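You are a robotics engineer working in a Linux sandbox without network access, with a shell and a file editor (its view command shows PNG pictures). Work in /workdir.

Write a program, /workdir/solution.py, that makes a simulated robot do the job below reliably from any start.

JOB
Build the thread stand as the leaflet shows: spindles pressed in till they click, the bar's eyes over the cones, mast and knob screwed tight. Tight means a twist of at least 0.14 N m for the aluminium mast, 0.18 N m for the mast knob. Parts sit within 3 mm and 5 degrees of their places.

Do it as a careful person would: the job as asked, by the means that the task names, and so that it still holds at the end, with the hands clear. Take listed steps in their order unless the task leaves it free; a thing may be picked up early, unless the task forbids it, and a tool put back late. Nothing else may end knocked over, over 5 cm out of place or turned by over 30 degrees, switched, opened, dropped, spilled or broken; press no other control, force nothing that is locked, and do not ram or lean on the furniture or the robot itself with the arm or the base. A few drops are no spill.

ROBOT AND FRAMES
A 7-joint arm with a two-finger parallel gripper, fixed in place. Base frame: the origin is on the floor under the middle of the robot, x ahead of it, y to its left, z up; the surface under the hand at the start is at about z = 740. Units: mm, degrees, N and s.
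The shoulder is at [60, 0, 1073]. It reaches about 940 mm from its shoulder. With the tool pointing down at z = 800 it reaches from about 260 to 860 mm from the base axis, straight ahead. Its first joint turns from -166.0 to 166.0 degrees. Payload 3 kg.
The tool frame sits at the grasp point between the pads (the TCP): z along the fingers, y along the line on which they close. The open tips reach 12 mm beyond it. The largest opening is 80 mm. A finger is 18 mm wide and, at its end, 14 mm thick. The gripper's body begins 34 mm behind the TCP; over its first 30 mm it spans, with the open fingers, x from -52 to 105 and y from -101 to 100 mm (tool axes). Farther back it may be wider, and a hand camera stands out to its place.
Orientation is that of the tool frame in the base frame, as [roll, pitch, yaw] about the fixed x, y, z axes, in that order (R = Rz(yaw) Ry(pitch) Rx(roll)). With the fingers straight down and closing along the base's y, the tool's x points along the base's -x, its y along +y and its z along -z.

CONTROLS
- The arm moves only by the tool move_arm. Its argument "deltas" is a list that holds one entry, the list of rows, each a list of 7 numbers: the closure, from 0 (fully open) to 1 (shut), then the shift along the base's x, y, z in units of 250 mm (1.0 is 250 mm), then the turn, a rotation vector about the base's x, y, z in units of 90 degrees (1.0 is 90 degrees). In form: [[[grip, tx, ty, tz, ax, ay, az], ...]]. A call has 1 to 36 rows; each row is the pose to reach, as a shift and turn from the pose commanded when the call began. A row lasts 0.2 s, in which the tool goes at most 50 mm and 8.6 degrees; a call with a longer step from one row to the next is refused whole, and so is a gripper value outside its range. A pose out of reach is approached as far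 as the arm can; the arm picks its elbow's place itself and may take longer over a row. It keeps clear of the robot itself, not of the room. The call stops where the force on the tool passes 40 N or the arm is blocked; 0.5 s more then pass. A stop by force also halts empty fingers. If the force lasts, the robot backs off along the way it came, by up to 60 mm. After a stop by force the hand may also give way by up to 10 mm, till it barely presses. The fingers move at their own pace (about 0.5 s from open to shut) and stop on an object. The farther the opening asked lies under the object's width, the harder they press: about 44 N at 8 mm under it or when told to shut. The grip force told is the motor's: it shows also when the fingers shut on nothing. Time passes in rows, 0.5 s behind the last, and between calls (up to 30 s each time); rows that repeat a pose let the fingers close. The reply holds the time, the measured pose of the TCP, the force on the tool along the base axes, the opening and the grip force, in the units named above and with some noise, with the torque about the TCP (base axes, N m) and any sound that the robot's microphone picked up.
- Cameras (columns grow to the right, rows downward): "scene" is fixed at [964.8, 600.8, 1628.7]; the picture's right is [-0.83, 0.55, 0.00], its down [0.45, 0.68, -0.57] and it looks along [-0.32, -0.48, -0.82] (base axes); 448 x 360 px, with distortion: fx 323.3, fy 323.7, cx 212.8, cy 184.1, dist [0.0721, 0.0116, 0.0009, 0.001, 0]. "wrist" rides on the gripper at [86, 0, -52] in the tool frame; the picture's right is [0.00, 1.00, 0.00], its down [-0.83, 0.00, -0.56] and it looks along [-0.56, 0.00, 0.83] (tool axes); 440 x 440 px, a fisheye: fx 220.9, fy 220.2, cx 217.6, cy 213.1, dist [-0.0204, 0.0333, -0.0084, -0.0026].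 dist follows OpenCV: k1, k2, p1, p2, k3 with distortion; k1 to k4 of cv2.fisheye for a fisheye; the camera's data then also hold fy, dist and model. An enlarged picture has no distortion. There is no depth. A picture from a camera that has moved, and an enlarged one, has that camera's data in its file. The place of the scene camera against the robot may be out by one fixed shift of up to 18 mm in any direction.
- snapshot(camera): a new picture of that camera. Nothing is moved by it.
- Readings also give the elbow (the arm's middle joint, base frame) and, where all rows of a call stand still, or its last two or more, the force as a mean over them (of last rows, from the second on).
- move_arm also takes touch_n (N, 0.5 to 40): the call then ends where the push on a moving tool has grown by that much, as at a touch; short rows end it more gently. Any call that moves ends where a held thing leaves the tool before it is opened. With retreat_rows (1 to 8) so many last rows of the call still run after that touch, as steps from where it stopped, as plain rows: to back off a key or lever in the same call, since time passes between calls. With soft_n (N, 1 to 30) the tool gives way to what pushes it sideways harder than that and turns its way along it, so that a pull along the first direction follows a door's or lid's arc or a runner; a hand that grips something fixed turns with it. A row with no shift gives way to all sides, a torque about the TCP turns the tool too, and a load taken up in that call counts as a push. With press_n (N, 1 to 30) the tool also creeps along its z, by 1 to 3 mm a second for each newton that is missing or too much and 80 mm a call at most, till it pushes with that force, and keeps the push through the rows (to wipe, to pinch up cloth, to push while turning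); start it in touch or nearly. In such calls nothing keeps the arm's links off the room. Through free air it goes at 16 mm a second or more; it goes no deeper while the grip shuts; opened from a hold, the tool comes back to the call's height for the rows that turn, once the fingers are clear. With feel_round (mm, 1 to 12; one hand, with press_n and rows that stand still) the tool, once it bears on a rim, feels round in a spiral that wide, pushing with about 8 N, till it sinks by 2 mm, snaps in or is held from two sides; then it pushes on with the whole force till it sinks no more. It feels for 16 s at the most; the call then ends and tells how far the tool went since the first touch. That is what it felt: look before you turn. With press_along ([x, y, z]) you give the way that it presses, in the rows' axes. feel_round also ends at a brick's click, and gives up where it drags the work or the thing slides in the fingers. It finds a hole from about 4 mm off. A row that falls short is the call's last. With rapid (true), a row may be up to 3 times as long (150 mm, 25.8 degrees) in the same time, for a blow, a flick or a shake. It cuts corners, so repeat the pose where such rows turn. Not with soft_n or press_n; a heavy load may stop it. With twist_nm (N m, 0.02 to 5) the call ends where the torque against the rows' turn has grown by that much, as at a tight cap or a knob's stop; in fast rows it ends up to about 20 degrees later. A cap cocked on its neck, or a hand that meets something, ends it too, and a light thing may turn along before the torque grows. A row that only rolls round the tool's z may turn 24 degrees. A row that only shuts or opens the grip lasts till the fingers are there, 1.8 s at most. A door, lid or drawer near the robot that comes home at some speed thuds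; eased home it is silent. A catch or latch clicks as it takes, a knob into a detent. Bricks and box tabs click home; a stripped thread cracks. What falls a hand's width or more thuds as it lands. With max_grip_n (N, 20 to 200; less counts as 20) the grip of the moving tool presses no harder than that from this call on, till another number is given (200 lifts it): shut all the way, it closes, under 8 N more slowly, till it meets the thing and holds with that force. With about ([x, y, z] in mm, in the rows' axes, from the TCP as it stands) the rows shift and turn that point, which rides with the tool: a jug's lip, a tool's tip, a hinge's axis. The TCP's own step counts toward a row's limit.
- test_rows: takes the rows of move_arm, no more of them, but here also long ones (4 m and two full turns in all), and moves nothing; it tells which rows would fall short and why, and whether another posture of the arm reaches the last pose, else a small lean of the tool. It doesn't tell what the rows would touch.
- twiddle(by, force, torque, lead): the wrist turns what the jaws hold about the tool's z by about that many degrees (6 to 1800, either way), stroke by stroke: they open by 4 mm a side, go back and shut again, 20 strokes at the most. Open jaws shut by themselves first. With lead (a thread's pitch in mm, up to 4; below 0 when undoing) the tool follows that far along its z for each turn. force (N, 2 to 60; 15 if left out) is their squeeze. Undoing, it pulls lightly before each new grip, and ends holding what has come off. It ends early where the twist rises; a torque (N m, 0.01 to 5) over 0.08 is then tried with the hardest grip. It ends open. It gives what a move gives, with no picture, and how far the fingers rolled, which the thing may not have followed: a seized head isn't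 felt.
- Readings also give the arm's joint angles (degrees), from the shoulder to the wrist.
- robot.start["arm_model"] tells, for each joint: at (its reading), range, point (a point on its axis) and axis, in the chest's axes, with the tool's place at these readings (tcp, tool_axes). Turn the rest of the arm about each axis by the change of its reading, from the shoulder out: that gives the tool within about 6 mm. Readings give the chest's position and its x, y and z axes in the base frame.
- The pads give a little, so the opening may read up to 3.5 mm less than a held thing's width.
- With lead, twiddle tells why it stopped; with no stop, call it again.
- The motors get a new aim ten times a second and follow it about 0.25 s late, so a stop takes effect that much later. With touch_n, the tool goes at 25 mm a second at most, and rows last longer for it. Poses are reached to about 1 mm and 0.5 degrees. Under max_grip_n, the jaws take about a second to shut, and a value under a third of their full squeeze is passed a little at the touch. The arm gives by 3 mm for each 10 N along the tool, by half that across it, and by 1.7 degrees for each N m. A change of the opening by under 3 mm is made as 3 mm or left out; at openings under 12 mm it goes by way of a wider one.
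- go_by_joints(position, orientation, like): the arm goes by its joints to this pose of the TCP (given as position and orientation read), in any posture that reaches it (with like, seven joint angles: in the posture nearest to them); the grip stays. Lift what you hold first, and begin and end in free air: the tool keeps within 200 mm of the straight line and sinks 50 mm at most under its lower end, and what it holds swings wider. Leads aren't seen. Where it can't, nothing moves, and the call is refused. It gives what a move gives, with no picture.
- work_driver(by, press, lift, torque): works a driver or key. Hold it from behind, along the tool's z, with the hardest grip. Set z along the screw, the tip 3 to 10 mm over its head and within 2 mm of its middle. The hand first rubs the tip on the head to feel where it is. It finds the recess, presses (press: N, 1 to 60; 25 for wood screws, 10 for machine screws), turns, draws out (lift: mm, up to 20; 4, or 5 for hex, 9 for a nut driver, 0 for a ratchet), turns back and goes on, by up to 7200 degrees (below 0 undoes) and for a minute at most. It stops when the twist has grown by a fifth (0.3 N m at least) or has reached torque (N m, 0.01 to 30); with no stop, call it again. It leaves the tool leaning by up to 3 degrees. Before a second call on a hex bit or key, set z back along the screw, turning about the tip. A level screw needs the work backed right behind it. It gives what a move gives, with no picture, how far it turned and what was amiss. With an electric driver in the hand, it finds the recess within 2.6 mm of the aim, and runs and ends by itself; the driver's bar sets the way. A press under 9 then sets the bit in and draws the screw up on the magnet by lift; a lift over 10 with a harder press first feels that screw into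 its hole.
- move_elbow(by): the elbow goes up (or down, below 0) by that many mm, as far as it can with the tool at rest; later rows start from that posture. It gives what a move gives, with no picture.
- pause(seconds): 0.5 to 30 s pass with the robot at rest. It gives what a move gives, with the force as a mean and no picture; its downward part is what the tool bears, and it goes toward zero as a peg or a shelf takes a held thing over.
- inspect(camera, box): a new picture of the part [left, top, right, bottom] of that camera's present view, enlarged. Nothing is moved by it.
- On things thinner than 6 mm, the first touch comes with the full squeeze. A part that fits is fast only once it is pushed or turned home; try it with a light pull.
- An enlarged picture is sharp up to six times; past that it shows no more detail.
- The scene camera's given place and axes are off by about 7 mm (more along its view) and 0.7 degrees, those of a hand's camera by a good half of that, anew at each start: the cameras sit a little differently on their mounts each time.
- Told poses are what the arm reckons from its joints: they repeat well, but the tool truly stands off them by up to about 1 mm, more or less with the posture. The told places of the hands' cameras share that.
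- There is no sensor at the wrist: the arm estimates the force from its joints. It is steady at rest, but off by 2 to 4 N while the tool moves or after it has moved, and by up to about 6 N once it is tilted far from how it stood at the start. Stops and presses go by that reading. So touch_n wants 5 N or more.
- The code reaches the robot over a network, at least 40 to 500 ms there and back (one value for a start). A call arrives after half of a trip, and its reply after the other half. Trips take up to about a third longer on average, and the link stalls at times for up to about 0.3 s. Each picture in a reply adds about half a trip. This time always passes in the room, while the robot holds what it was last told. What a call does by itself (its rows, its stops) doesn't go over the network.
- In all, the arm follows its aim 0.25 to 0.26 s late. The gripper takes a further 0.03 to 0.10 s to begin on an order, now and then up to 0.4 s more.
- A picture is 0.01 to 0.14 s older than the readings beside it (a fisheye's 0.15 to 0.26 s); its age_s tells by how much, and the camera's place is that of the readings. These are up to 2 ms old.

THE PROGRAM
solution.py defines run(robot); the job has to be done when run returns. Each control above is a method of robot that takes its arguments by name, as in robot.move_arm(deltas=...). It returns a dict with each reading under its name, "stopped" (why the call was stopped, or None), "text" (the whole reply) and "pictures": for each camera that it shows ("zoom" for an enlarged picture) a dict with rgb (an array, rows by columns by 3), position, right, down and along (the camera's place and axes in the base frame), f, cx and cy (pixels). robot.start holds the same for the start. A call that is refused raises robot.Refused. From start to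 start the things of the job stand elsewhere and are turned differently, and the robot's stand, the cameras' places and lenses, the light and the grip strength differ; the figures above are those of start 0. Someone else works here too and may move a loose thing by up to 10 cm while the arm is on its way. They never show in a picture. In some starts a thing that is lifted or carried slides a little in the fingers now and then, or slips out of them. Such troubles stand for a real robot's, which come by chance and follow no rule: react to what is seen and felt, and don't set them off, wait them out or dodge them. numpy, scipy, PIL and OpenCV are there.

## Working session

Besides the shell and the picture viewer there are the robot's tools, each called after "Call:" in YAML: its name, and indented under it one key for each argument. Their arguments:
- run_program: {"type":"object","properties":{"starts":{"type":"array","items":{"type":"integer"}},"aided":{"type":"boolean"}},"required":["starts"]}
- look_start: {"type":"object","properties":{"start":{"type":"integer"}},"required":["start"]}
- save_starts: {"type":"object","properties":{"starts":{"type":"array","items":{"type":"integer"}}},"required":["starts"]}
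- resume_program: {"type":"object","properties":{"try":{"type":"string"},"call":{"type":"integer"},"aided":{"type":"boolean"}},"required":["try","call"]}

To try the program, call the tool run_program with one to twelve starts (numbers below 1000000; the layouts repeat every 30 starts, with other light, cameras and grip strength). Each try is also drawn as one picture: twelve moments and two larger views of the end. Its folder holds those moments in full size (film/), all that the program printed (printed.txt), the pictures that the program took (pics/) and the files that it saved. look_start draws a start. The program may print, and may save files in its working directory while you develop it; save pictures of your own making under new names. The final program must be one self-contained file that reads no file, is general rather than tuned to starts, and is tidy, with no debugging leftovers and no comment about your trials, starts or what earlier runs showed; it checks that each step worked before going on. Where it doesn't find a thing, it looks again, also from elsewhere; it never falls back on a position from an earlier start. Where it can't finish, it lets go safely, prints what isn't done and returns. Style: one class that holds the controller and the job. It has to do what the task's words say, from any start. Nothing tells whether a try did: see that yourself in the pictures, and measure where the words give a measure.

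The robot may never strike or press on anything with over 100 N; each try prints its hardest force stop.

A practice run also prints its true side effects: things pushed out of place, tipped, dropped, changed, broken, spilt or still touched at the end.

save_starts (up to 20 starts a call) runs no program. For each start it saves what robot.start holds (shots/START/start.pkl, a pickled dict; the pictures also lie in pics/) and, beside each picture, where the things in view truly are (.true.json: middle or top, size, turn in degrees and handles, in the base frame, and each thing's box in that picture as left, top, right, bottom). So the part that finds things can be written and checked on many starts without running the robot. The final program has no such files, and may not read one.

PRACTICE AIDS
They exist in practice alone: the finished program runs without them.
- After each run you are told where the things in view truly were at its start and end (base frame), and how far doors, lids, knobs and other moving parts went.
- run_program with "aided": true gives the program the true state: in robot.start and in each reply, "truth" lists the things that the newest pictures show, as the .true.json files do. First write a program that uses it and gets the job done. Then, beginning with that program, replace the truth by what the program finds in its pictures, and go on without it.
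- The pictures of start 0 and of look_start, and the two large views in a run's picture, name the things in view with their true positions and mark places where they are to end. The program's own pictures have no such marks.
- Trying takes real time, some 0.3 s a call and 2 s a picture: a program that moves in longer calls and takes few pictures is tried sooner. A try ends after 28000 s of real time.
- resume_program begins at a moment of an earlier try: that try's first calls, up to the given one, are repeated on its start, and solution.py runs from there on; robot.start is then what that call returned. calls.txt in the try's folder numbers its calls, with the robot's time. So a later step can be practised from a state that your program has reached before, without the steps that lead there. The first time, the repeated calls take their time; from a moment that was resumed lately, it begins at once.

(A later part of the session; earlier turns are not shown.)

```bash
cd /workdir; cat build.sh; wc -l src/*; cat src/h_job.py
```

```text
#!/bin/bash
# usage: build.sh [experiment tail]
cd /workdir; cat src/[a-y]_*.py > core.py
if [ -n "$1" ]; then cat core.py exp/dev.py "$@" > solution.py; else cat core.py src/z_run.py > solution.py; fi
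python3 -m py_compile solution.py
   297 src/a_head.py
   339 src/b_motion.py
    89 src/c_camera.py
   338 src/d_match.py
   189 src/e_find.py
   219 src/f_plan.py
   393 src/g_handle.py
   113 src/h_job.py
     4 src/z_run.py
  1981 total

    # ------------------------------------------------------------------ the job

    def off_seat(self, name):
        """Looks at a part on the stand. Gives its distance from its seat, its lean, and for the bar how far it is askew."""
        built, self.built = self.built, [other for other in self.built if other != name]
        self.things[name] = self.seat(name)
        try:
            if not self.measure(name):
                raise Setback(f'the {name} is not seen in its place')
        finally:
            self.built = built
        miss = np.linalg.inv(self.seat(name)) @ self.things[name]
        return (np.linalg.norm(apply(miss, [self.middle(name)]) - self.middle(name)), angle_between(miss[:3, 2], UP),
                ((bearing_of(miss[:3, 0]) + 90) % 180 - 90) * (name == 'bar'))

    def sits(self, name):
        distance, lean, askew = self.off_seat(name)
        return distance < 2.8 and lean < 3.5 and abs(askew) < 4.5

    def straighten_bar(self):
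        """Sets the bar's eyes over the cones. Once the knob is tight, the bar can no longer be turned."""
        for limit in (1.3, 1.7, 2.1, 2.5):
            askew = self.off_seat('bar')[2]
            if abs(askew) < limit or not self.swing_bar(-askew) and abs(askew) < 3.5:
                return
        raise Setback('the bar stays askew')

    def entered(self, name):
        """Whether a part that has to be pressed or screwed home already stands in its fit."""
        miss = np.linalg.inv(self.seat(name)) @ self.things[name]
        return (np.hypot(*miss[:2, 3]) < 6 and angle_between(miss[:3, 2], UP) < 10
                and -4 < miss[2, 3] < HANDLING[kind_of(name)].entry and (name in THREADS or 'spindle' in name))

    def mount(self, name):
        """One step of the leaflet."""
        kind, self.heard = kind_of(name), ''
        if self.held != name:
            if self.held:
                self.put_aside()
            views = self.locate(name)
            if not self.entered(name):
                self.pick_up(name, *self.choose_grip(name, views))
        elif self.misses == 2:
            self.locate('foot')
        if self.held:
            self.lower(name, self.bring(name))
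        if kind == 'spindle':
            return self.press_home(name)
        if name == 'knob':
            self.screw_near(name)
            self.things[name] = shifted(self.seat(name), TIPS_OFF_BAR * UP)
            self.straighten_bar()
            self.screw_tight(name, runs=1)
        elif name == 'mast':
            self.screw_tight(name, runs=3)
        else:
            self.let_go(HANDLING[kind].entry - HANDLING[kind].low + HOVER)
        if not self.sits(name):
            raise Setback(f'the {name} does not sit in its place')

    def prepare(self):
        self.survey()
        self.calibrate()

    def make_ready(self, name):
        """Moves a part now if the half-built stand would leave no way to take it to its seat."""
        if self.held:
            self.put_aside()
        if name in self.things and not self.direct_grip(name, self.things[name], self.world_at(name)):
            self.choose_grip(name, self.locate(name))

    def recover(self):
        """Gets the hand free after a setback. A part that is still held stays in it."""
        if self.held and not self.holding():
            del self.things[self.held]
            self.held = None
        if not self.held and self.opening < 60:
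            self.set_opening(self.opening + 10)
        if self.clearance(self.tool[None], load=self.load_points())[0] < 15 and self.floor == TABLE:
            self.slide(shifted(self.aim, 2 * HOVER * UP), step=5.0, touch_n=20)

    def attempt(self, step, *arguments, tries=6):
        """Runs a step, and again after each setback. Tells whether it worked."""
        for _ in range(tries):
            try:
                step(*arguments)
                return True
            except (Setback, self.robot.Refused) as setback:
                print(f'Setback: {setback}.')
                self.recover()
        return False

    def finish(self):
        """Sees that the bar has stayed straight, and takes the hand clear."""
        if self.held:
            self.put_aside()
        if 'bar' in self.built and not self.sits('bar'):
            self.built.remove('bar')
        self.overview(bearing_of(self.centre('foot')))

    def run(self):
        if self.attempt(self.prepare):
            for name in SEATS:
                self.attempt(self.make_ready, name, tries=2)
            for name in SEATS:
                if not self.attempt(self.mount, name):
                    break
                self.built.append(name)
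                self.move_built()
            self.attempt(self.finish, tries=2)
        left = [name for name in SEATS if name not in self.built]
        print('Not done: ' + ', '.join(left) + '.' if left else 'The thread stand is built.')
```

```bash
cd /workdir; cat src/g_handle.py
```

```text
    # ------------------------------------------------------------------ handling parts

    def rise(self, height):
        self.follow(self.line(self.aim, shifted(self.aim, height * UP), step=15.0))

    def comes_loose(self):
        """Lifts the gripped part out of where it is. If it is fast or bears something else, lets go of it."""
        start, name = self.aim, self.held
        on_stand = np.hypot(*(self.things[name] - self.seat(name))[:2, 3]) < 12
        height = 2 * HOVER + on_stand * HANDLING[kind_of(name)].entry
        stopped = self.slide(shifted(start, height * UP), step=5.0, touch_n=12)
        if not self.holding():
            raise Setback(f'the {name} has slipped out')
        if stopped:
            self.slide(start, step=2.0, touch_n=12)
            self.let_go()
        return not stopped

    def pick_up(self, name, tool, in_hand, views):
        self.take(name, tool, in_hand, views)
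        if not self.comes_loose():
            raise Setback(f'the {name} does not come loose')

    def holding(self):
        return self.held is not None and self.opening > 4

    def take(self, name, tool, in_hand, views=()):
        """Comes straight down on a part and grips it. With the views it was measured in, it looks once more."""
        self.set_opening(self.opening_for(name, in_hand))
        self.travel(shifted(tool, 2 * HOVER * UP))
        self.lift_elbow()
        if views:
            planned, before = tool, self.things[name]
            seen = self.refine(name, [*views, self.picture_of(name)])
            tool = self.things[name] @ np.linalg.inv(before) @ tool
            if not seen or not near(planned, tool, 4, 10):
                raise Setback(f'the {name} has been moved')
        self.slide(shifted(tool, 1.6 * HOVER * UP))
        self.slide(tool, step=5.0, touch_n=10)
        if not near(self.tool, tool, 2.5, 2):
            raise Setback(f'the fingers met something at the {name}')
        self.set_opening(0)
        if not -7 < self.opening - self.width_in(name, in_hand) < 4:
            raise Setback(f'the {name} is not in the fingers')
        miss = (np.linalg.inv(self.tool) @ tool)[:3, 3]
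        self.held, self.in_hand = name, shifted(in_hand, miss * (1, 0, 1))
        self.picked, self.misses = Pick(self.in_hand, -self.tool[2, :3]), 0

    def let_go(self, height=2 * HOVER):
        name, self.held = self.held, None
        self.set_opening(self.opening_for(name, self.in_hand))
        self.rise(height)

    def held_pose(self, name, looks, swings):
        """Where a part shows in the hand, and its score. It may have slid along the pads or turned between them."""
        tool, pads, views = self.tool, pose((0, 0, 3)), [views[-1] for views in looks]

        def fitted(in_hand, slack, reach):
            return np.linalg.inv(tool) @ self.fit(name, tool @ in_hand, views, slack, tool @ pads, reach)

        def merits(in_hands, blur):
            support, length = self.held_support(name, in_hands, looks, blur)
            return support @ FLANK_WEIGHT / outline, 0.5 * support[:, 1] / (length[:, 1] + 0.05)
        roll = 10.0 if abs(self.picked.in_hand[2, 1]) > 0.05 else 0.2
        gripped = fitted(self.picked.in_hand, np.array([0, 0.8, 0, roll, 0, 0]), 2.0)
        downs = unit(np.array([-tool[2, :3], self.picked.down]) * (1, 0, 1))
        downs = downs[:1 + (angle_between(*downs) > 20)]
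        down, slides, swings = (grid.ravel() for grid in np.meshgrid(range(len(downs)), SLIDES, swings))
        poses = self.nudged(name, gripped, np.c_[slides[:, None] * downs[down], np.outer(swings, (0, 1, 0))], pads)
        doubt = 0.005 * np.log1p(np.abs(slides)) + 0.01 * np.log1p(np.abs(swings)) + 0.04 * (swings != 0)
        outline = (self.held_support(name, poses[swings == 0], looks, 0.7)[1] @ FLANK_WEIGHT).max()
        merit = np.concatenate([sum(merits(some, 0.7)) for some in np.array_split(poses, 9)]) - doubt
        bests = list({np.argmax(merit - (np.abs(swings) > limit)) for limit in (0, 5, 20, 90)})
        fits = np.array([fitted(poses[best], HELD_SLACK, 1.5) for best in bests])
        scores, flanks = merits(fits, 0.5)
        best = np.argmax(scores + flanks - doubt[bests])
        return fits[best], scores[best] - doubt[bests[best]]

    def look_at_load(self):
        if not self.holding():
            raise Setback(f'the {self.held} has slipped out')
        views = [self.close_up(self.tool[:3, 3], 80)]
        if np.ptp(self.bounds(kind_of(self.held)), axis=0).max() > 60:
            views.append(self.close_up(apply(self.things[self.held], [(0, 0, 10)])[0], 220 if self.held == 'bar' else 90))
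        return views

    def likely_swings(self):
        """How the held part may have turned between the pads, as sets of angles to try one after the other.

        One that hangs in balance and has touched nothing is expected to slide at most. The mast's shaft lies fast
        in the pads' groove.
        """
        in_hand, down = self.picked
        if self.held == 'mast' and abs(in_hand[0, 2]) > 0.9:
            return [[0.0]]
        lever = np.cross(apply(in_hand, [self.middle(self.held)])[0] - (0, 0, 3), down)[1]
        steady = abs(lever) < 8 and angle_between(-self.tool[2, :3], down) < 20 and not self.misses
        return [[0.0], SWINGS] if steady else [SWINGS]

    def check_hold(self):
        """Looks at the held part. What seems to be a shift is looked at again from higher up, before another background."""
        name, looks, trials = self.held, [[view] for view in self.look_at_load()], self.likely_swings()
        in_hand, score = self.held_pose(name, looks, trials[0])
        if score > SEEN_IN_HAND and near(in_hand, self.in_hand, 1.3, 2):
            return
        self.rise(HOVER)
        looks = [views + [view] for views, view in zip(looks, self.look_at_load())]
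        for swings in trials:
            in_hand, score = self.held_pose(name, looks, swings)
            if score > SEEN_IN_HAND:
                if not near(in_hand, self.in_hand, 1.3, 2):
                    self.in_hand = in_hand
                return

    def foot_in_place(self):
        """Sees whether the foot stands where it did, if enough of it shows from here."""
        view, before = self.close_up(self.centre('foot'), 230), self.things['foot']
        shown = self.edge_matches('foot', before, view, 1.0)
        if not shown or len(shown[0]) < 0.3 * len(flat_look('foot')[0]):
            return True
        return self.refine('foot', [view]) and near(self.things['foot'], before, 2, 1.5)

    def bring(self, name):
        """Carries the held part over its seat. Gives the tool's pose for taking it down there."""
        handling, located = HANDLING[kind_of(name)], False
        for _ in range(5):
            best = self.seat_tool(name, self.in_hand, self.around())
            if best is None:
                self.put_aside()
                raise Setback(f'the {name} needs another grip')
            on_foot = np.linalg.inv(self.things['foot']) @ best[1] @ self.in_hand
            self.travel(shifted(best[1], (handling.entry - handling.low + HOVER) * UP))
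            self.lift_elbow()
            if not located and not self.foot_in_place():
                located = bool(self.locate('foot'))
                continue
            self.check_hold()
            goal = self.things['foot'] @ on_foot @ np.linalg.inv(self.in_hand)
            if near(goal, best[1], 4, 4):
                return goal
        raise Setback(f'the {name} does not keep still in the hand')

    def clicked(self):
        return 'snap' in self.heard or 'click' in self.heard

    def lower(self, name, goal):
        """Takes the held part down into its fit. After two misses it also tries round about."""
        spindle, handling = kind_of(name) == 'spindle', HANDLING[kind_of(name)]
        depth = handling.entry - handling.low
        asides = [np.zeros(3), *ring(0, 0, 0, handling.play, 6)[:, :3], *ring(0, 0, 0, 1.9 * handling.play, 9)[:, :3]]

        def height():
            return self.tool[2, 3] - goal[2, 3] + handling.low
        for aside in asides if self.misses > 1 else asides[:1]:
            above = shifted(goal, aside + (depth + 6) * UP)
            self.follow(self.line(self.aim, above, step=15.0))
            self.slide(shifted(goal, aside - 4 * UP), step=2.0 if depth < 20 else 3.5, touch_n=10)
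            beside = (spindle or name in THREADS) and height() < handling.low - 2.5
            if spindle and self.holding() and handling.inside < height() < handling.entry + (-1 if aside.any() else 5):
                self.call('move_arm', deltas=[[[self.closure] + [0.0] * 6] * 4], press_n=14, feel_round=4,
                          press_along=[0, 0, -1])
            if not self.holding():
                raise Setback(f'the {name} has slipped out')
            if height() < handling.inside and not beside or spindle and self.clicked():
                return
            self.rise(max(0, above[2, 3] - self.aim[2, 3]))
            if beside:
                break
        self.misses += 1
        raise Setback(f'the {name} does not go into its place')

    def grip_in_line(self, name, lean):
        """Has a part that stands in its fit in the fingers, with the tool within `lean` degrees of its axis."""
        seat = self.seat(name)
        height = (self.things[name] - seat)[2, 3]
        if self.held:
            if angle_between(self.tool[:3, 2], -UP) < lean and np.hypot(*(self.tool - seat)[:2, 3]) < 1.2 * lean:
                return
            self.let_go()
            height = max(height, HANDLING[kind_of(name)].low)
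        self.things[name] = shifted(seat, height * UP)
        straight = [(merit, in_hand) for merit, in_hand in self.holds(name) if angle_between(in_hand[:3, 2], -UP) < lean]
        for _, tool, in_hand in self.grips(name, self.things[name], self.things, straight):
            return self.take(name, tool, in_hand)
        raise Setback(f'the {name} cannot be taken from above')

    def push_down(self):
        """Pushes down in short steps till a click, a firm force or a slip, and eases off again."""
        lowest = self.tool[2, 3] - 5
        for _ in range(10):
            if not self.clicked() and self.tool[2, 3] > lowest and self.reading['force'][2] < 30:
                self.slide(shifted(self.aim, -3 * UP), step=1.5, touch_n=20)
        self.slide(self.tool)

    def press_home(self, name):
        """Presses a spindle that stands in its socket in till it clicks; if it slips in the grip, with the fingertips.

        Without a click, a pull tells whether it is fast.
        """
        if not self.clicked():
            self.grip_in_line(name, 15.0)
            self.push_down()
        self.let_go()
        if self.clicked():
            return
        self.set_opening(0)
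        top = apply(self.seat(name), [2 * self.middle(name)])[0]
        self.slide(pose(top - 12 * self.aim[:3, 2], self.aim[:3, :3]), step=2.0, touch_n=8)
        self.push_down()
        self.rise(HOVER)
        if not self.clicked():
            self.grip_in_line(name, 15.0)
            if self.comes_loose():
                self.misses += 1
                raise Setback(f'the {name} has not clicked')

    def roll(self, angle):
        """Turns the tool about its z. Tells whether a high twist has stopped it."""
        return 'torque' in (self.slide(self.aim @ pose(axes=yawed(angle)), twist_nm=MOST_TWIST) or '')

    def last_turn(self, name):
        """Turns a thread's head on in short strokes till it has twice borne a firm twist. Gives the lesser of the two.

        The wrist's reading drifts while the arm moves, so the twist is read as what goes when the fingers open.
        """
        self.roll(min(0.0, 30 - self.joints[6]))
        twists = [0.0, 0.0]
        for _ in range(12):
            if sorted(twists)[-2] > FIRM_TWIST:
                break
            self.set_opening(0)
            stopped, loaded = self.roll(6.0), np.array(self.reading['wrist_torque'])
            self.set_opening(self.opening_for(name, self.in_hand))
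            twists.append(MOST_TWIST if stopped else (self.reading['wrist_torque'] - loaded) @ self.tool[:3, 2])
        return sorted(twists)[-2]

    def twiddle(self, name, by):
        """Turns a part on along its thread with a light grip. Tells whether the twist rose."""
        self.held, thread = None, THREADS[name]
        return bool(self.call('twiddle', by=by, force=20, torque=thread.tight + 0.07, lead=thread.pitch)['stopped'])

    def screw_near(self, name):
        """Runs a part down its thread, but leaves most of the last turn. One that is still held has just been put on."""
        seat, thread = self.seat(name), THREADS[name]
        height = thread.length if self.held else min((self.things[name] - seat)[2, 3], thread.length)
        turns = height / thread.pitch - 0.7
        if turns > 0.5:
            self.grip_in_line(name, 2.5)
            for _ in range(3):
                if self.twiddle(name, 360 * turns / 3):
                    break
            self.set_opening(self.opening_for(name, self.in_hand))
            self.rise(2 * HOVER)

    def screw_tight(self, name, runs):
        """Takes a part to the end of its thread in at most so many runs, then tightens it."""
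        self.grip_in_line(name, 2.5)
        enough, twist = THREADS[name].tight + 0.03, 0.0
        for left in reversed(range(runs)):
            if twist < enough and (self.twiddle(name, 800) or not left):
                twist = self.last_turn(name)
        self.rise(2 * HOVER)
        if twist < enough:
            raise Setback(f'the {name} has not come tight')

    def swing_bar(self, angle):
        """Takes the bar by an end and turns it about the mast. Tells whether it could."""
        seat = self.seat('bar')
        arc = seat @ pose(axes=yawed(np.linspace(0, angle, 2 + int(abs(angle) / 3)))) @ np.linalg.inv(seat)
        others = {name: where for name, where in self.things.items() if name != 'bar'}
        ends = [(merit, in_hand) for merit, in_hand in self.holds('bar') if abs(in_hand[0, 3]) > 30]
        for _, tool, in_hand in self.grips('bar', self.things['bar'], self.things, ends):
            joints, room = self.postures(arc @ tool)
            if (room.min() > 5 and np.ptp(joints[:, 6]) < 180
                    and self.clearance(arc @ tool, joints, self.opening_for('bar', in_hand), things=others).min() > 1):
                self.take('bar', tool, in_hand)
                self.run_rows(arc[1:] @ self.aim, touch_n=10)
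                self.let_go()
                return True
        return False

    def put_aside(self):
        """Puts the held part down at a free place, from where it can be taken and seated."""
        parking = self.parking(self.held, [self.in_hand])
        if parking is None:
            raise Setback(f'there is no place for the {self.held}')
        self.put_down(parking[1])

    def put_down(self, tool):
        name, where = self.held, tool @ self.in_hand
        self.travel(shifted(tool, HOVER * UP))
        self.check_hold()
        tool = where @ np.linalg.inv(self.in_hand)
        self.follow(self.line(self.aim, shifted(tool, 12 * UP), step=15.0))
        self.slide(shifted(tool, -3 * UP), step=2.0, touch_n=8)
        self.let_go()
        self.things[name] = self.settled(name, self.things[name])

    def set_aside(self, name, views):
        """Moves a part to a better place, if it can be picked up. Tells whether it did."""
        grips = self.best_grips(name, self.things[name])
        parking = grips and self.parking(name, [in_hand for _, _, in_hand in grips])
        if parking:
            self.pick_up(name, *grips[parking[0]][1:], views)
            self.put_down(parking[1])
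        return bool(parking)

    def shove(self, name):
        """Moves a part with the fingertips, if possible to where it has more grips; a bar on its edge tips over.

        Tells whether it could.
        """
        def grips_after(shift):
            return len(list(self.grips(name, shifted(self.things[name], shift), self.things)))
        now, chosen = grips_after(0), None
        for shift in self.shifts(name):
            move = self.stroke_for(name, shift)
            if move and grips_after(shift) > now + 1:
                chosen = shift, move
                break
            if move and not chosen:
                chosen = shift, move
        if not chosen:
            return False
        shift, (start, end, drags) = chosen
        self.set_opening(0)
        self.travel(shifted(start, 2 * HOVER * UP))
        self.lift_elbow()
        if drags:
            self.slide(shifted(start, 12 * UP), step=8.0, touch_n=8)
            self.slide(shifted(start, -4 * UP), step=1.0, touch_n=5)
            self.slide(shifted(self.aim, shift), step=4.0, press_n=7, press_along=[0, 0, -1])
        elif not self.slide(start, step=5.0, touch_n=8):
            self.slide(end, step=4.0, touch_n=8)
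            self.slide(between(self.aim, start, 0.15), step=4.0)
        self.things[name] = shifted(self.things[name], shift)
        self.rise(2 * HOVER)
        return True

    def fetch_foot(self, name):
        """Draws the foot a little nearer by its near socket if a part's seat is too far out. Tells whether it did."""
        foot, others = self.things['foot'], {other: where for other, where in self.things.items() if other != 'foot'}
        outward = (self.seat(name)[:3, 3] - self.joint_points[0]) * (1, 1, 0)
        length = min(np.linalg.norm(outward) - EASY_REACH, 46)
        socket = -np.copysign(SOCKET_X, foot[:3, 0] @ outward), 0, SOCKET_TOP + 2
        tools = foot @ pose(socket, tool_axes(np.arange(0, 360, 15.0)))
        for aside in (0, 15, -15, 30, -30) if length > 10 else ():
            shift = -length * yawed(aside) @ unit(outward)
            spare = np.minimum(*(self.spare_room(ends, others, (0, 15, 2 * HOVER), 40.0)
                                 for ends in (tools, shifted(tools, shift))))
            if spare.max() > 0 and self.has_way('foot', shift):
                self.take('foot', tools[spare.argmax()], np.linalg.inv(tools[spare.argmax()]) @ foot)
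                self.slide(shifted(self.aim, shift), step=3.0, touch_n=32)
                self.let_go()
                self.locate('foot')
                return True
        return False

    def in_the_way(self, name):
        """A loose part that keeps the hand from this one, or None."""
        def apart(other):
            return np.linalg.norm(self.centre(other) - self.centre(name))

        def grips_without(gone):
            return len(list(self.grips(name, self.things[name], {key: self.things[key] for key in self.things.keys() - gone})))
        others = [other for other in SEATS if other in self.things and other not in (name, *self.built) and apart(other) < 220]
        others.sort(key=lambda other: (kind_of(other) in ('spindle', 'mast'), apart(other)))
        now = grips_without(())
        for gone in itertools.chain(itertools.combinations(others, 1), itertools.combinations(others, 2)):
            if grips_without(gone) > now:
                return gone[0]
        return None

    def choose_grip(self, name, views):
        """A grip that will seat the part at its turn, and the views in which it was last measured.

        Where there is none, the part is moved first, or else what is in the way.
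        """
        for _ in range(5):
            things = self.world_at(name)
            grip = self.direct_grip(name, self.things[name], things)
            if grip:
                return *grip[1:], views
            if not any(self.seat_tool(name, in_hand, things) for _, in_hand in self.holds(name)):
                if not self.fetch_foot(name):
                    raise Setback(f'the place of the {name} is out of reach')
            elif not self.set_aside(name, views):
                other = self.in_the_way(name)
                if not (other and self.set_aside(other, self.locate(other)) or self.shove(name)):
                    break
            views = self.locate(name)
        raise Setback(f'the {name} cannot be gripped')
```

```bash
cd /workdir; cat src/f_plan.py; cat src/z_run.py
```

```text
    # ------------------------------------------------------------------ choosing grips

    def seat(self, name):
        return self.things['foot'] @ pose(SEATS[name])

    def world_at(self, name):
        """The things as they will stand when a part's turn has come."""
        earlier = itertools.takewhile(lambda other: other != name, SEATS)
        return {**self.things, **{other: self.seat(other) for other in earlier}}

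    def best_tool(self, name, where, in_hand, rise, things):
        """The best tool pose for holding a part at a pose, to be reached straight down from `rise` mm higher.

        Gives its merit and the pose, or None.
        """
        yaws = np.arange(0, 360, 5.0 if kind_of(name) in TURNED else 180.0)
        tools = where @ pose(axes=yawed(yaws)) @ np.linalg.inv(in_hand)
        tools = tools[tools[:, 2, 2] < 0.05]
        opening, merit = self.opening_for(name, in_hand), np.zeros(len(tools))
        if name in things:
            things = {**things, name: where}
        for height in (0, 6, *np.linspace(0, rise, 2 + int(rise / 30))[1:]):
            if not len(tools):
                return None
            raised = shifted(tools, UP * height)
            joints, room = self.postures(raised) if height in (0, rise) else (None, np.full(len(tools), 20))
            gap = self.clearance(raised, joints, opening, things=things, cap=10.0)
            merit = merit + (gap + np.minimum(room, 20) / 4) * (1 if height in (0, 6) else 1 / (1 + int(rise / 30)))
            if height == 0:
                merit -= np.abs(joints[:, 6] - self.joints[6]) / 120
            good = (gap > (1.2 if height == 0 else 2.5)) & (room > 5)
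            tools, merit = tools[good], merit[good]
        return (merit.max(), tools[merit.argmax()]) if len(tools) else None

    @staticmethod
    def holds(name):
        """The ways to have a part in the hand, the straight ones first, as (merit, its pose in the tool frame).

        From the side, the mast is only taken square by its shaft, which the pads' groove then keeps in line.
        """
        points, rolls = HANDLING[kind_of(name)].points, BAR_ROLLS if name == 'bar' else (0,)
        for roll, tilt, (rank, (x, z)), side in itertools.product(rolls, GRIP_TILTS, enumerate(points), (1.0, -1.0)):
            suits = {'bar': tilt < (70 if abs(x) > 40 else 40), 'mast': tilt == 90 if x else tilt < 40}
            if suits.get(name, tilt > 40 or not x) and (tilt or side > 0):
                tool = pose((0, 0, 4), turn([float(roll), 0, 0])) @ pose((-side * x, 0, z - 4), tool_axes(0.0, side * tilt))
                yield -2 * rank - tilt / 6 - 6 * (tilt > 0) - abs(roll), np.linalg.inv(tool)

    def grips(self, name, where, things, holds=None):
        """The ways to pick a part up, as (merit, tool pose, the part in the hand). A spindle's ends are alike."""
        ways = [where]
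        if kind_of(name) == 'spindle' and abs(where[2, 2]) < 0.7:
            ways.append(where @ pose(2 * self.middle(name), turn([180.0, 0, 0])))
        for (merit, in_hand), way in itertools.product(self.holds(name) if holds is None else holds, ways):
            if abs(angle_between(in_hand[:3, 2], -UP) - angle_between(way[:3, 2], UP)) < 70:
                best = self.best_tool(name, way, in_hand, 2 * HOVER, things)
                if best:
                    yield best[0] + merit, best[1], in_hand

    def seat_tool(self, name, in_hand, things):
        """The best tool pose for taking a part down to its seat, with its merit."""
        handling = HANDLING[kind_of(name)]
        rise = handling.entry - handling.low + HOVER
        return self.best_tool(name, shifted(self.seat(name), UP * handling.low), in_hand, rise, things)

    def direct_grip(self, name, where, things):
        """The best grip that serves both to pick a part up and to seat it, or None."""
        options = []
        for merit, tool, in_hand in self.grips(name, where, things):
            at_seat = self.seat_tool(name, in_hand, things)
            if at_seat:
                options.append((merit + at_seat[0], tool, in_hand))
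                if len(options) >= 8 or options[-1][0] > 72:
                    break
        return max(options, key=lambda option: option[0], default=None)

    @staticmethod
    def room_at(places, things):
        """The distance from places to the nearest of these (name, pose) things, up to 130 mm."""
        gaps = [distance_to(kind_of(name), apply(np.linalg.inv(where), places)) for name, where in things]
        return np.min(gaps, axis=0, initial=130.0)

    def free_poses(self, name):
        """Poses at which a part could be put down, clear of all else: upright and near ones first."""
        kind, things = kind_of(name), self.world_at(name)
        grid = np.array(list(itertools.product(np.arange(-800, 800, 25.0), repeat=2)))
        places = np.c_[grid, np.full(len(grid), TABLE)][np.abs(np.hypot(*grid.T) - 630) < 150]
        places = places[self.colour_share(self.overviews, places, list(COLOURS).index('mat'), 35.0) > 0.8]
        if 'tray' in things:
            places = np.vstack([places, apply(things['tray'], [(x, y, BOARD) for x in (-50, 0, 50) for y in (-35, 0, 35)])])
        others = [item for item in (*things.items(), *self.things.items()) if item[0] not in (name, 'tray')]
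        room = self.room_at(places + 10 * UP, others)
        merit = room - 0.15 * np.linalg.norm(places - self.centre(name), axis=1)
        chosen = []
        for i in np.argsort(-merit):
            if len(chosen) < 8 and room[i] > 65 and all(np.linalg.norm(places[i] - other) > 60 for other in chosen):
                chosen.append(places[i])
        rests = RESTS[kind][kind in ('spindle', 'mast'):1 + (kind in TURNED)] + RIGHTING.get(kind, [])
        for tilt, height in sorted(rests):
            cradles = apply(things['rack'], [CRADLE]) if kind == 'knob' and tilt == 90 and 'rack' in things else ()
            for place in (*cradles, *chosen):
                for yaw in (0,) if kind in TURNED and tilt == 0 else (180, 135, 225, 90, 270, 45, 315, 0):
                    axes = yawed(bearing_of(place) + yaw) @ turn([0.0, tilt, 0])
                    yield pose(place + height * UP - axes @ self.middle(name), axes)

    def settled(self, name, where):
        """The pose that a part comes to when it is let go on a level surface."""
        if kind_of(name) not in RIGHTING or not 20 < angle_between(where[:3, 2], UP) < 50:
            return where
        radius, ahead = self.bounds(kind_of(name))[1][0], unit(where[:3, 2] * (1, 1, 0))
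        rim = where[:3, 3] + radius * unit(np.cross(np.cross(UP, ahead), where[:3, 2]))
        return pose(rim - radius * ahead)

    def parkings(self, name, in_hands):
        """Where a part may come to rest, each with the first of these grips that gets it there and the tool's pose."""
        for where in self.free_poses(name):
            bests = ((index, self.best_tool(name, where, in_hand, 2 * HOVER, self.around()))
                     for index, in_hand in enumerate(in_hands))
            yield from itertools.islice(((self.settled(name, where), index, best[1]) for index, best in bests if best), 1)

    def best_grips(self, name, where):
        """The best way to pick a part up for each of its tilts in the hand."""
        grips = sorted(self.grips(name, where, self.things), key=lambda grip: -grip[0])
        tilts = [tuple(np.round(in_hand[:3, 2], 2)) for _, _, in_hand in grips]
        return [grip for index, grip in enumerate(grips) if tilts[:index].count(tilts[index]) < 2]

    def parking(self, name, in_hands):
        """Where to put a part so that it can be seated from there, or after one more move, or else has more grips.

        Gives the index of the grip and the tool's pose, or None.
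        """
        things = self.world_at(name)
        seating = [hold for hold in self.holds(name) if self.seat_tool(name, hold[1], things)]
        reached = []
        for where, *parking in self.parkings(name, in_hands):
            if any(self.grips(name, where, things, seating)):
                return parking
            reached.append((where, parking))
        reached = [([in_hand for _, _, in_hand in self.best_grips(name, where)], parking) for where, parking in reached]
        reached.sort(key=lambda option: -len(option[0]))
        for regrips, parking in reached[:4]:
            if any(any(self.grips(name, then, things, seating)) for then, _, _ in self.parkings(name, regrips)):
                return parking
        return reached[0][1] if reached and (self.held or len(reached[0][0]) > len(in_hands) + 1) else None

    def spare_room(self, tools, things, heights, opening=0.0):
        """For the hand at each of these poses and so much higher: the room to spare, below 0 where it lacks."""
        spare = np.full(len(tools), 99.0)
        for height in heights:
            good = spare > 0
            if good.any():
                raised = shifted(tools[good], height * UP)
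                joints, room = self.postures(raised)
                gap = self.clearance(raised, joints, opening, things=things) - (5 if height > 10 else 2)
                spare[good] = np.minimum(spare[good], np.minimum(gap, room - 5))
        return spare

    def touches(self, name, way):
        """Tool poses from which the shut fingers move a part that way, and whether they drag it.

        They stand behind it to push it. A low part can also be dragged by pressing on its top; a round one that lies,
        only along itself.
        """
        centre, body, axis = self.centre(name), apply(self.things[name], self.skin_of(name)), self.long_axis(name)
        axes = tool_axes(*np.array(list(itertools.product(np.arange(0, 360, 15.0), (0.0, 12, 24, -24, 45, 60)))).T)
        tips = pose(9 * np.sign(np.round(axes[:, 2, :1], 2)) * axes[:, :, 0] - 12 * axes[:, :, 2], axes)
        lane = body[np.abs((body - centre) @ np.cross(UP, way)) < 12]
        height = body[:, 2].min() + (0.7 if name == 'bar' else 0.3) * np.ptp(body[:, 2])
        ahead = (apply(tips, skin([(-9, 9, -14, 14, 0, 12)], gap=30.0)) @ way).max(axis=1)
        back = ((lane - centre) @ way).min() - 6 - ahead
        yield shifted(tips, np.r_[centre[:2], height] + np.outer(back, way)), False
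        rolls = kind_of(name) in TURNED and abs(self.things[name][2, 2]) < 0.7
        if np.ptp(body[:, 2]) < 35 and not (rolls and abs(way @ unit(axis)) < 0.97):
            for spot in centre + np.outer((0, 0.35, -0.35) if np.hypot(*axis[:2]) > 60 else (0,), axis):
                top = body[np.linalg.norm((body - spot)[:, :2], axis=1) < 18, 2].max()
                yield shifted(tips, np.r_[spot[:2], top]), True

    def long_axis(self, name):
        """The vector along a part's length."""
        column = 0 if name == 'bar' else 2
        return self.things[name][:3, column] * np.ptp(self.bounds(kind_of(name)), axis=0)[column]

    def has_way(self, name, shift):
        """Whether a thing can slide by this shift without running into another."""
        body = apply(self.things[name], self.skin_of(name))
        others = [item for item in self.things.items() if item[0] != name]
        parts = np.linspace(0, 1, 2 + int(np.linalg.norm(shift) / 10))
        gaps = [self.room_at(body + part * shift, others).min() for part in parts]
        return min(gaps) > min(gaps[0], 0) - 2

    def shifts(self, name):
        """Level shifts that a part has room for, first those that take it farthest into the open for their length."""
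        body = apply(self.things[name], self.skin_of(name))
        others = [item for item in self.things.items() if item[0] != name]
        on_edge = name == 'bar' and abs(self.things[name][2, 2]) < 0.7
        ways = ring(0, 0, 0, 1, 24)[:, :3] @ yawed(bearing_of(self.long_axis(name))).T

        def merit(shift):
            awkward = max(abs(np.hypot(*(self.centre(name) + shift)[:2]) - 620) - 120, 0)
            across = on_edge * abs(unit(shift) @ self.things[name][:3, 2])
            return self.room_at(body[::5] + shift + 30 * UP, others).mean() - awkward - np.linalg.norm(shift) / 5 + 300 * across
        lengths = (15, 40) if on_edge else (40, 80, 140, 220)
        ranked = sorted(np.vstack([length * ways for length in lengths]), key=merit, reverse=True)
        return (shift for shift in ranked if self.has_way(name, shift))

    def stroke_for(self, name, shift):
        """A stroke of the shut fingers that shifts a part, as (first tool pose, last tool pose, drags), or None."""
        others = {other: where for other, where in self.things.items() if other != name}
        for tools, drags in self.touches(name, unit(shift)):
            if drags or np.linalg.norm(shift) < 100:
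                run = shift + (0 if drags else 6) * unit(shift)
                spare = self.spare_room(tools, self.things, (5 * drags, 15, 2 * HOVER))
                for part in np.linspace(1, 0, 2 + int(np.linalg.norm(shift) / 30)):
                    good = spare > 0
                    heights = (0, 15, 2 * HOVER) if part == 1 else (0,)
                    spare[good] = np.minimum(spare[good], self.spare_room(shifted(tools[good], part * run), others, heights))
                if spare.max() > 0:
                    return tools[spare.argmax()], shifted(tools[spare.argmax()], run), drags
        return None


def run(robot):
    ThreadStandBuilder(robot).run()
```

```bash
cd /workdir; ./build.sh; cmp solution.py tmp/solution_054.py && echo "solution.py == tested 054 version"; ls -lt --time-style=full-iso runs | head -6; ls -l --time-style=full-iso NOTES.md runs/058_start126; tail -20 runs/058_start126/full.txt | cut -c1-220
```

```text
solution.py == tested 054 version
total 516
drwxr-xr-x 4 agent agent 4096 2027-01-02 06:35:15.368840374 +0000 058_start126
drwxr-xr-x 4 agent agent 4096 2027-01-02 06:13:28.328785246 +0000 057_start126
drwxr-xr-x 4 agent agent 4096 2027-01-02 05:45:43.840715040 +0000 056_start130
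drwxr-xr-x 4 agent agent 4096 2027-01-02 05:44:33.588712077 +0000 056_start128
drwxr-xr-x 4 agent agent 4096 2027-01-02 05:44:17.012711378 +0000 056_start129
-rw-r--r-- 1 agent agent 8223 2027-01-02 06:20:41.692803524 +0000 NOTES.md

runs/058_start126:
total 5452
-rw-r--r-- 1 agent agent    6755 1970-01-01 00:00:00.000000000 +0000 calls.txt
drwxr-xr-x 2 agent agent    4096 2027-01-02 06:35:15.360840374 +0000 film
-rw-r--r-- 1 agent agent 1429795 1970-01-01 00:00:00.000000000 +0000 film.png
-rw-r--r-- 1 agent agent     994 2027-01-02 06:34:42.892839005 +0000 full.txt
-rw-r--r-- 1 agent agent 4001693 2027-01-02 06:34:42.896156351 +0000 log.pkl
drwxr-xr-x 2 agent agent    4096 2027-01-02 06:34:41.349790435 +0000 pics
-rw-r--r-- 1 agent agent     825 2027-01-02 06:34:42.896156351 +0000 printed.txt
-rw-r--r-- 1 agent agent  118990 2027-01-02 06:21:23.837247490 +0000 solution.py
['stopped', 'text', '1.81 times; it has an f, cx and cy of its own', 'truth', 'pictures'] {'position': array([ 409.3,  439. , 1026.8]), 'right': array([-0.81,  0.57, -0.14]), 'down': array([0.32, 0.62, 0.71]), 'along': a
  #478 inspect
[789s cpu 1] refine foot True [0.72] at [507.86 569.55 757.5 ] tilt 0.0 yaw 54.9 err [-0.14  2.55  0.5 ] true yaw 55.0
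foot True
  #479 inspect
  #480 inspect
       seen 0.28 1 141 [0.67 2.22 2.23] [ 4.09 -3.4  -0.06]
  #481 move_arm  p[467.7, 514.4, 1019.2] d[-0.1  0.4 -0.5] F[-0.6, 0.3, -2.2] T[0.09, -0.32, -0.11] w19.2 g34.1 q[ 52  16   1 109 -11  44   4]
  #482 inspect
  #483 inspect
       seen 0.20 2 141 [0.65 1.78 2.12] [ 4.57 -3.47 -0.03]
[792s cpu 4] check_hold bar shift [0.65 1.78 2.12] turn [ 4.57 -3.47 -0.03] score 0.39 at [ 508.04  569.54 1009.45] tilt 5.4 yaw -125.4 err [0.04 1.54 0.45] true yaw 55.0
RESULT seat True [30.]
[792s cpu 4] END 260 MB
```

Call:
look_start:
  start: 0

```text
clock: 0.0
position: [328.6, 356.9, 1123.7]
orientation: [180.0, 0.0, 180.0]
force: [0.0, 0.0, 0.0]
wrist_torque: [0.0, 0.0, 0.0]
gripper_width: 79.9
finger_force: 0.0
joint angles: [52.1, -19.6, 0.8, 131.6, 0.3, 67.9, 52.8]
elbow: [42.1, -21.8, 1398.1]
chest position: [-0.1, -0.1, 1072.9]
chest axes: [[1.0, 0.0, 0.0], [0.0, 1.0, 0.0], [0.0, 0.0, 1.0]]
pictures: runs/059_start0/pics/000_scene.png, runs/059_start0/pics/000_wrist.png
```

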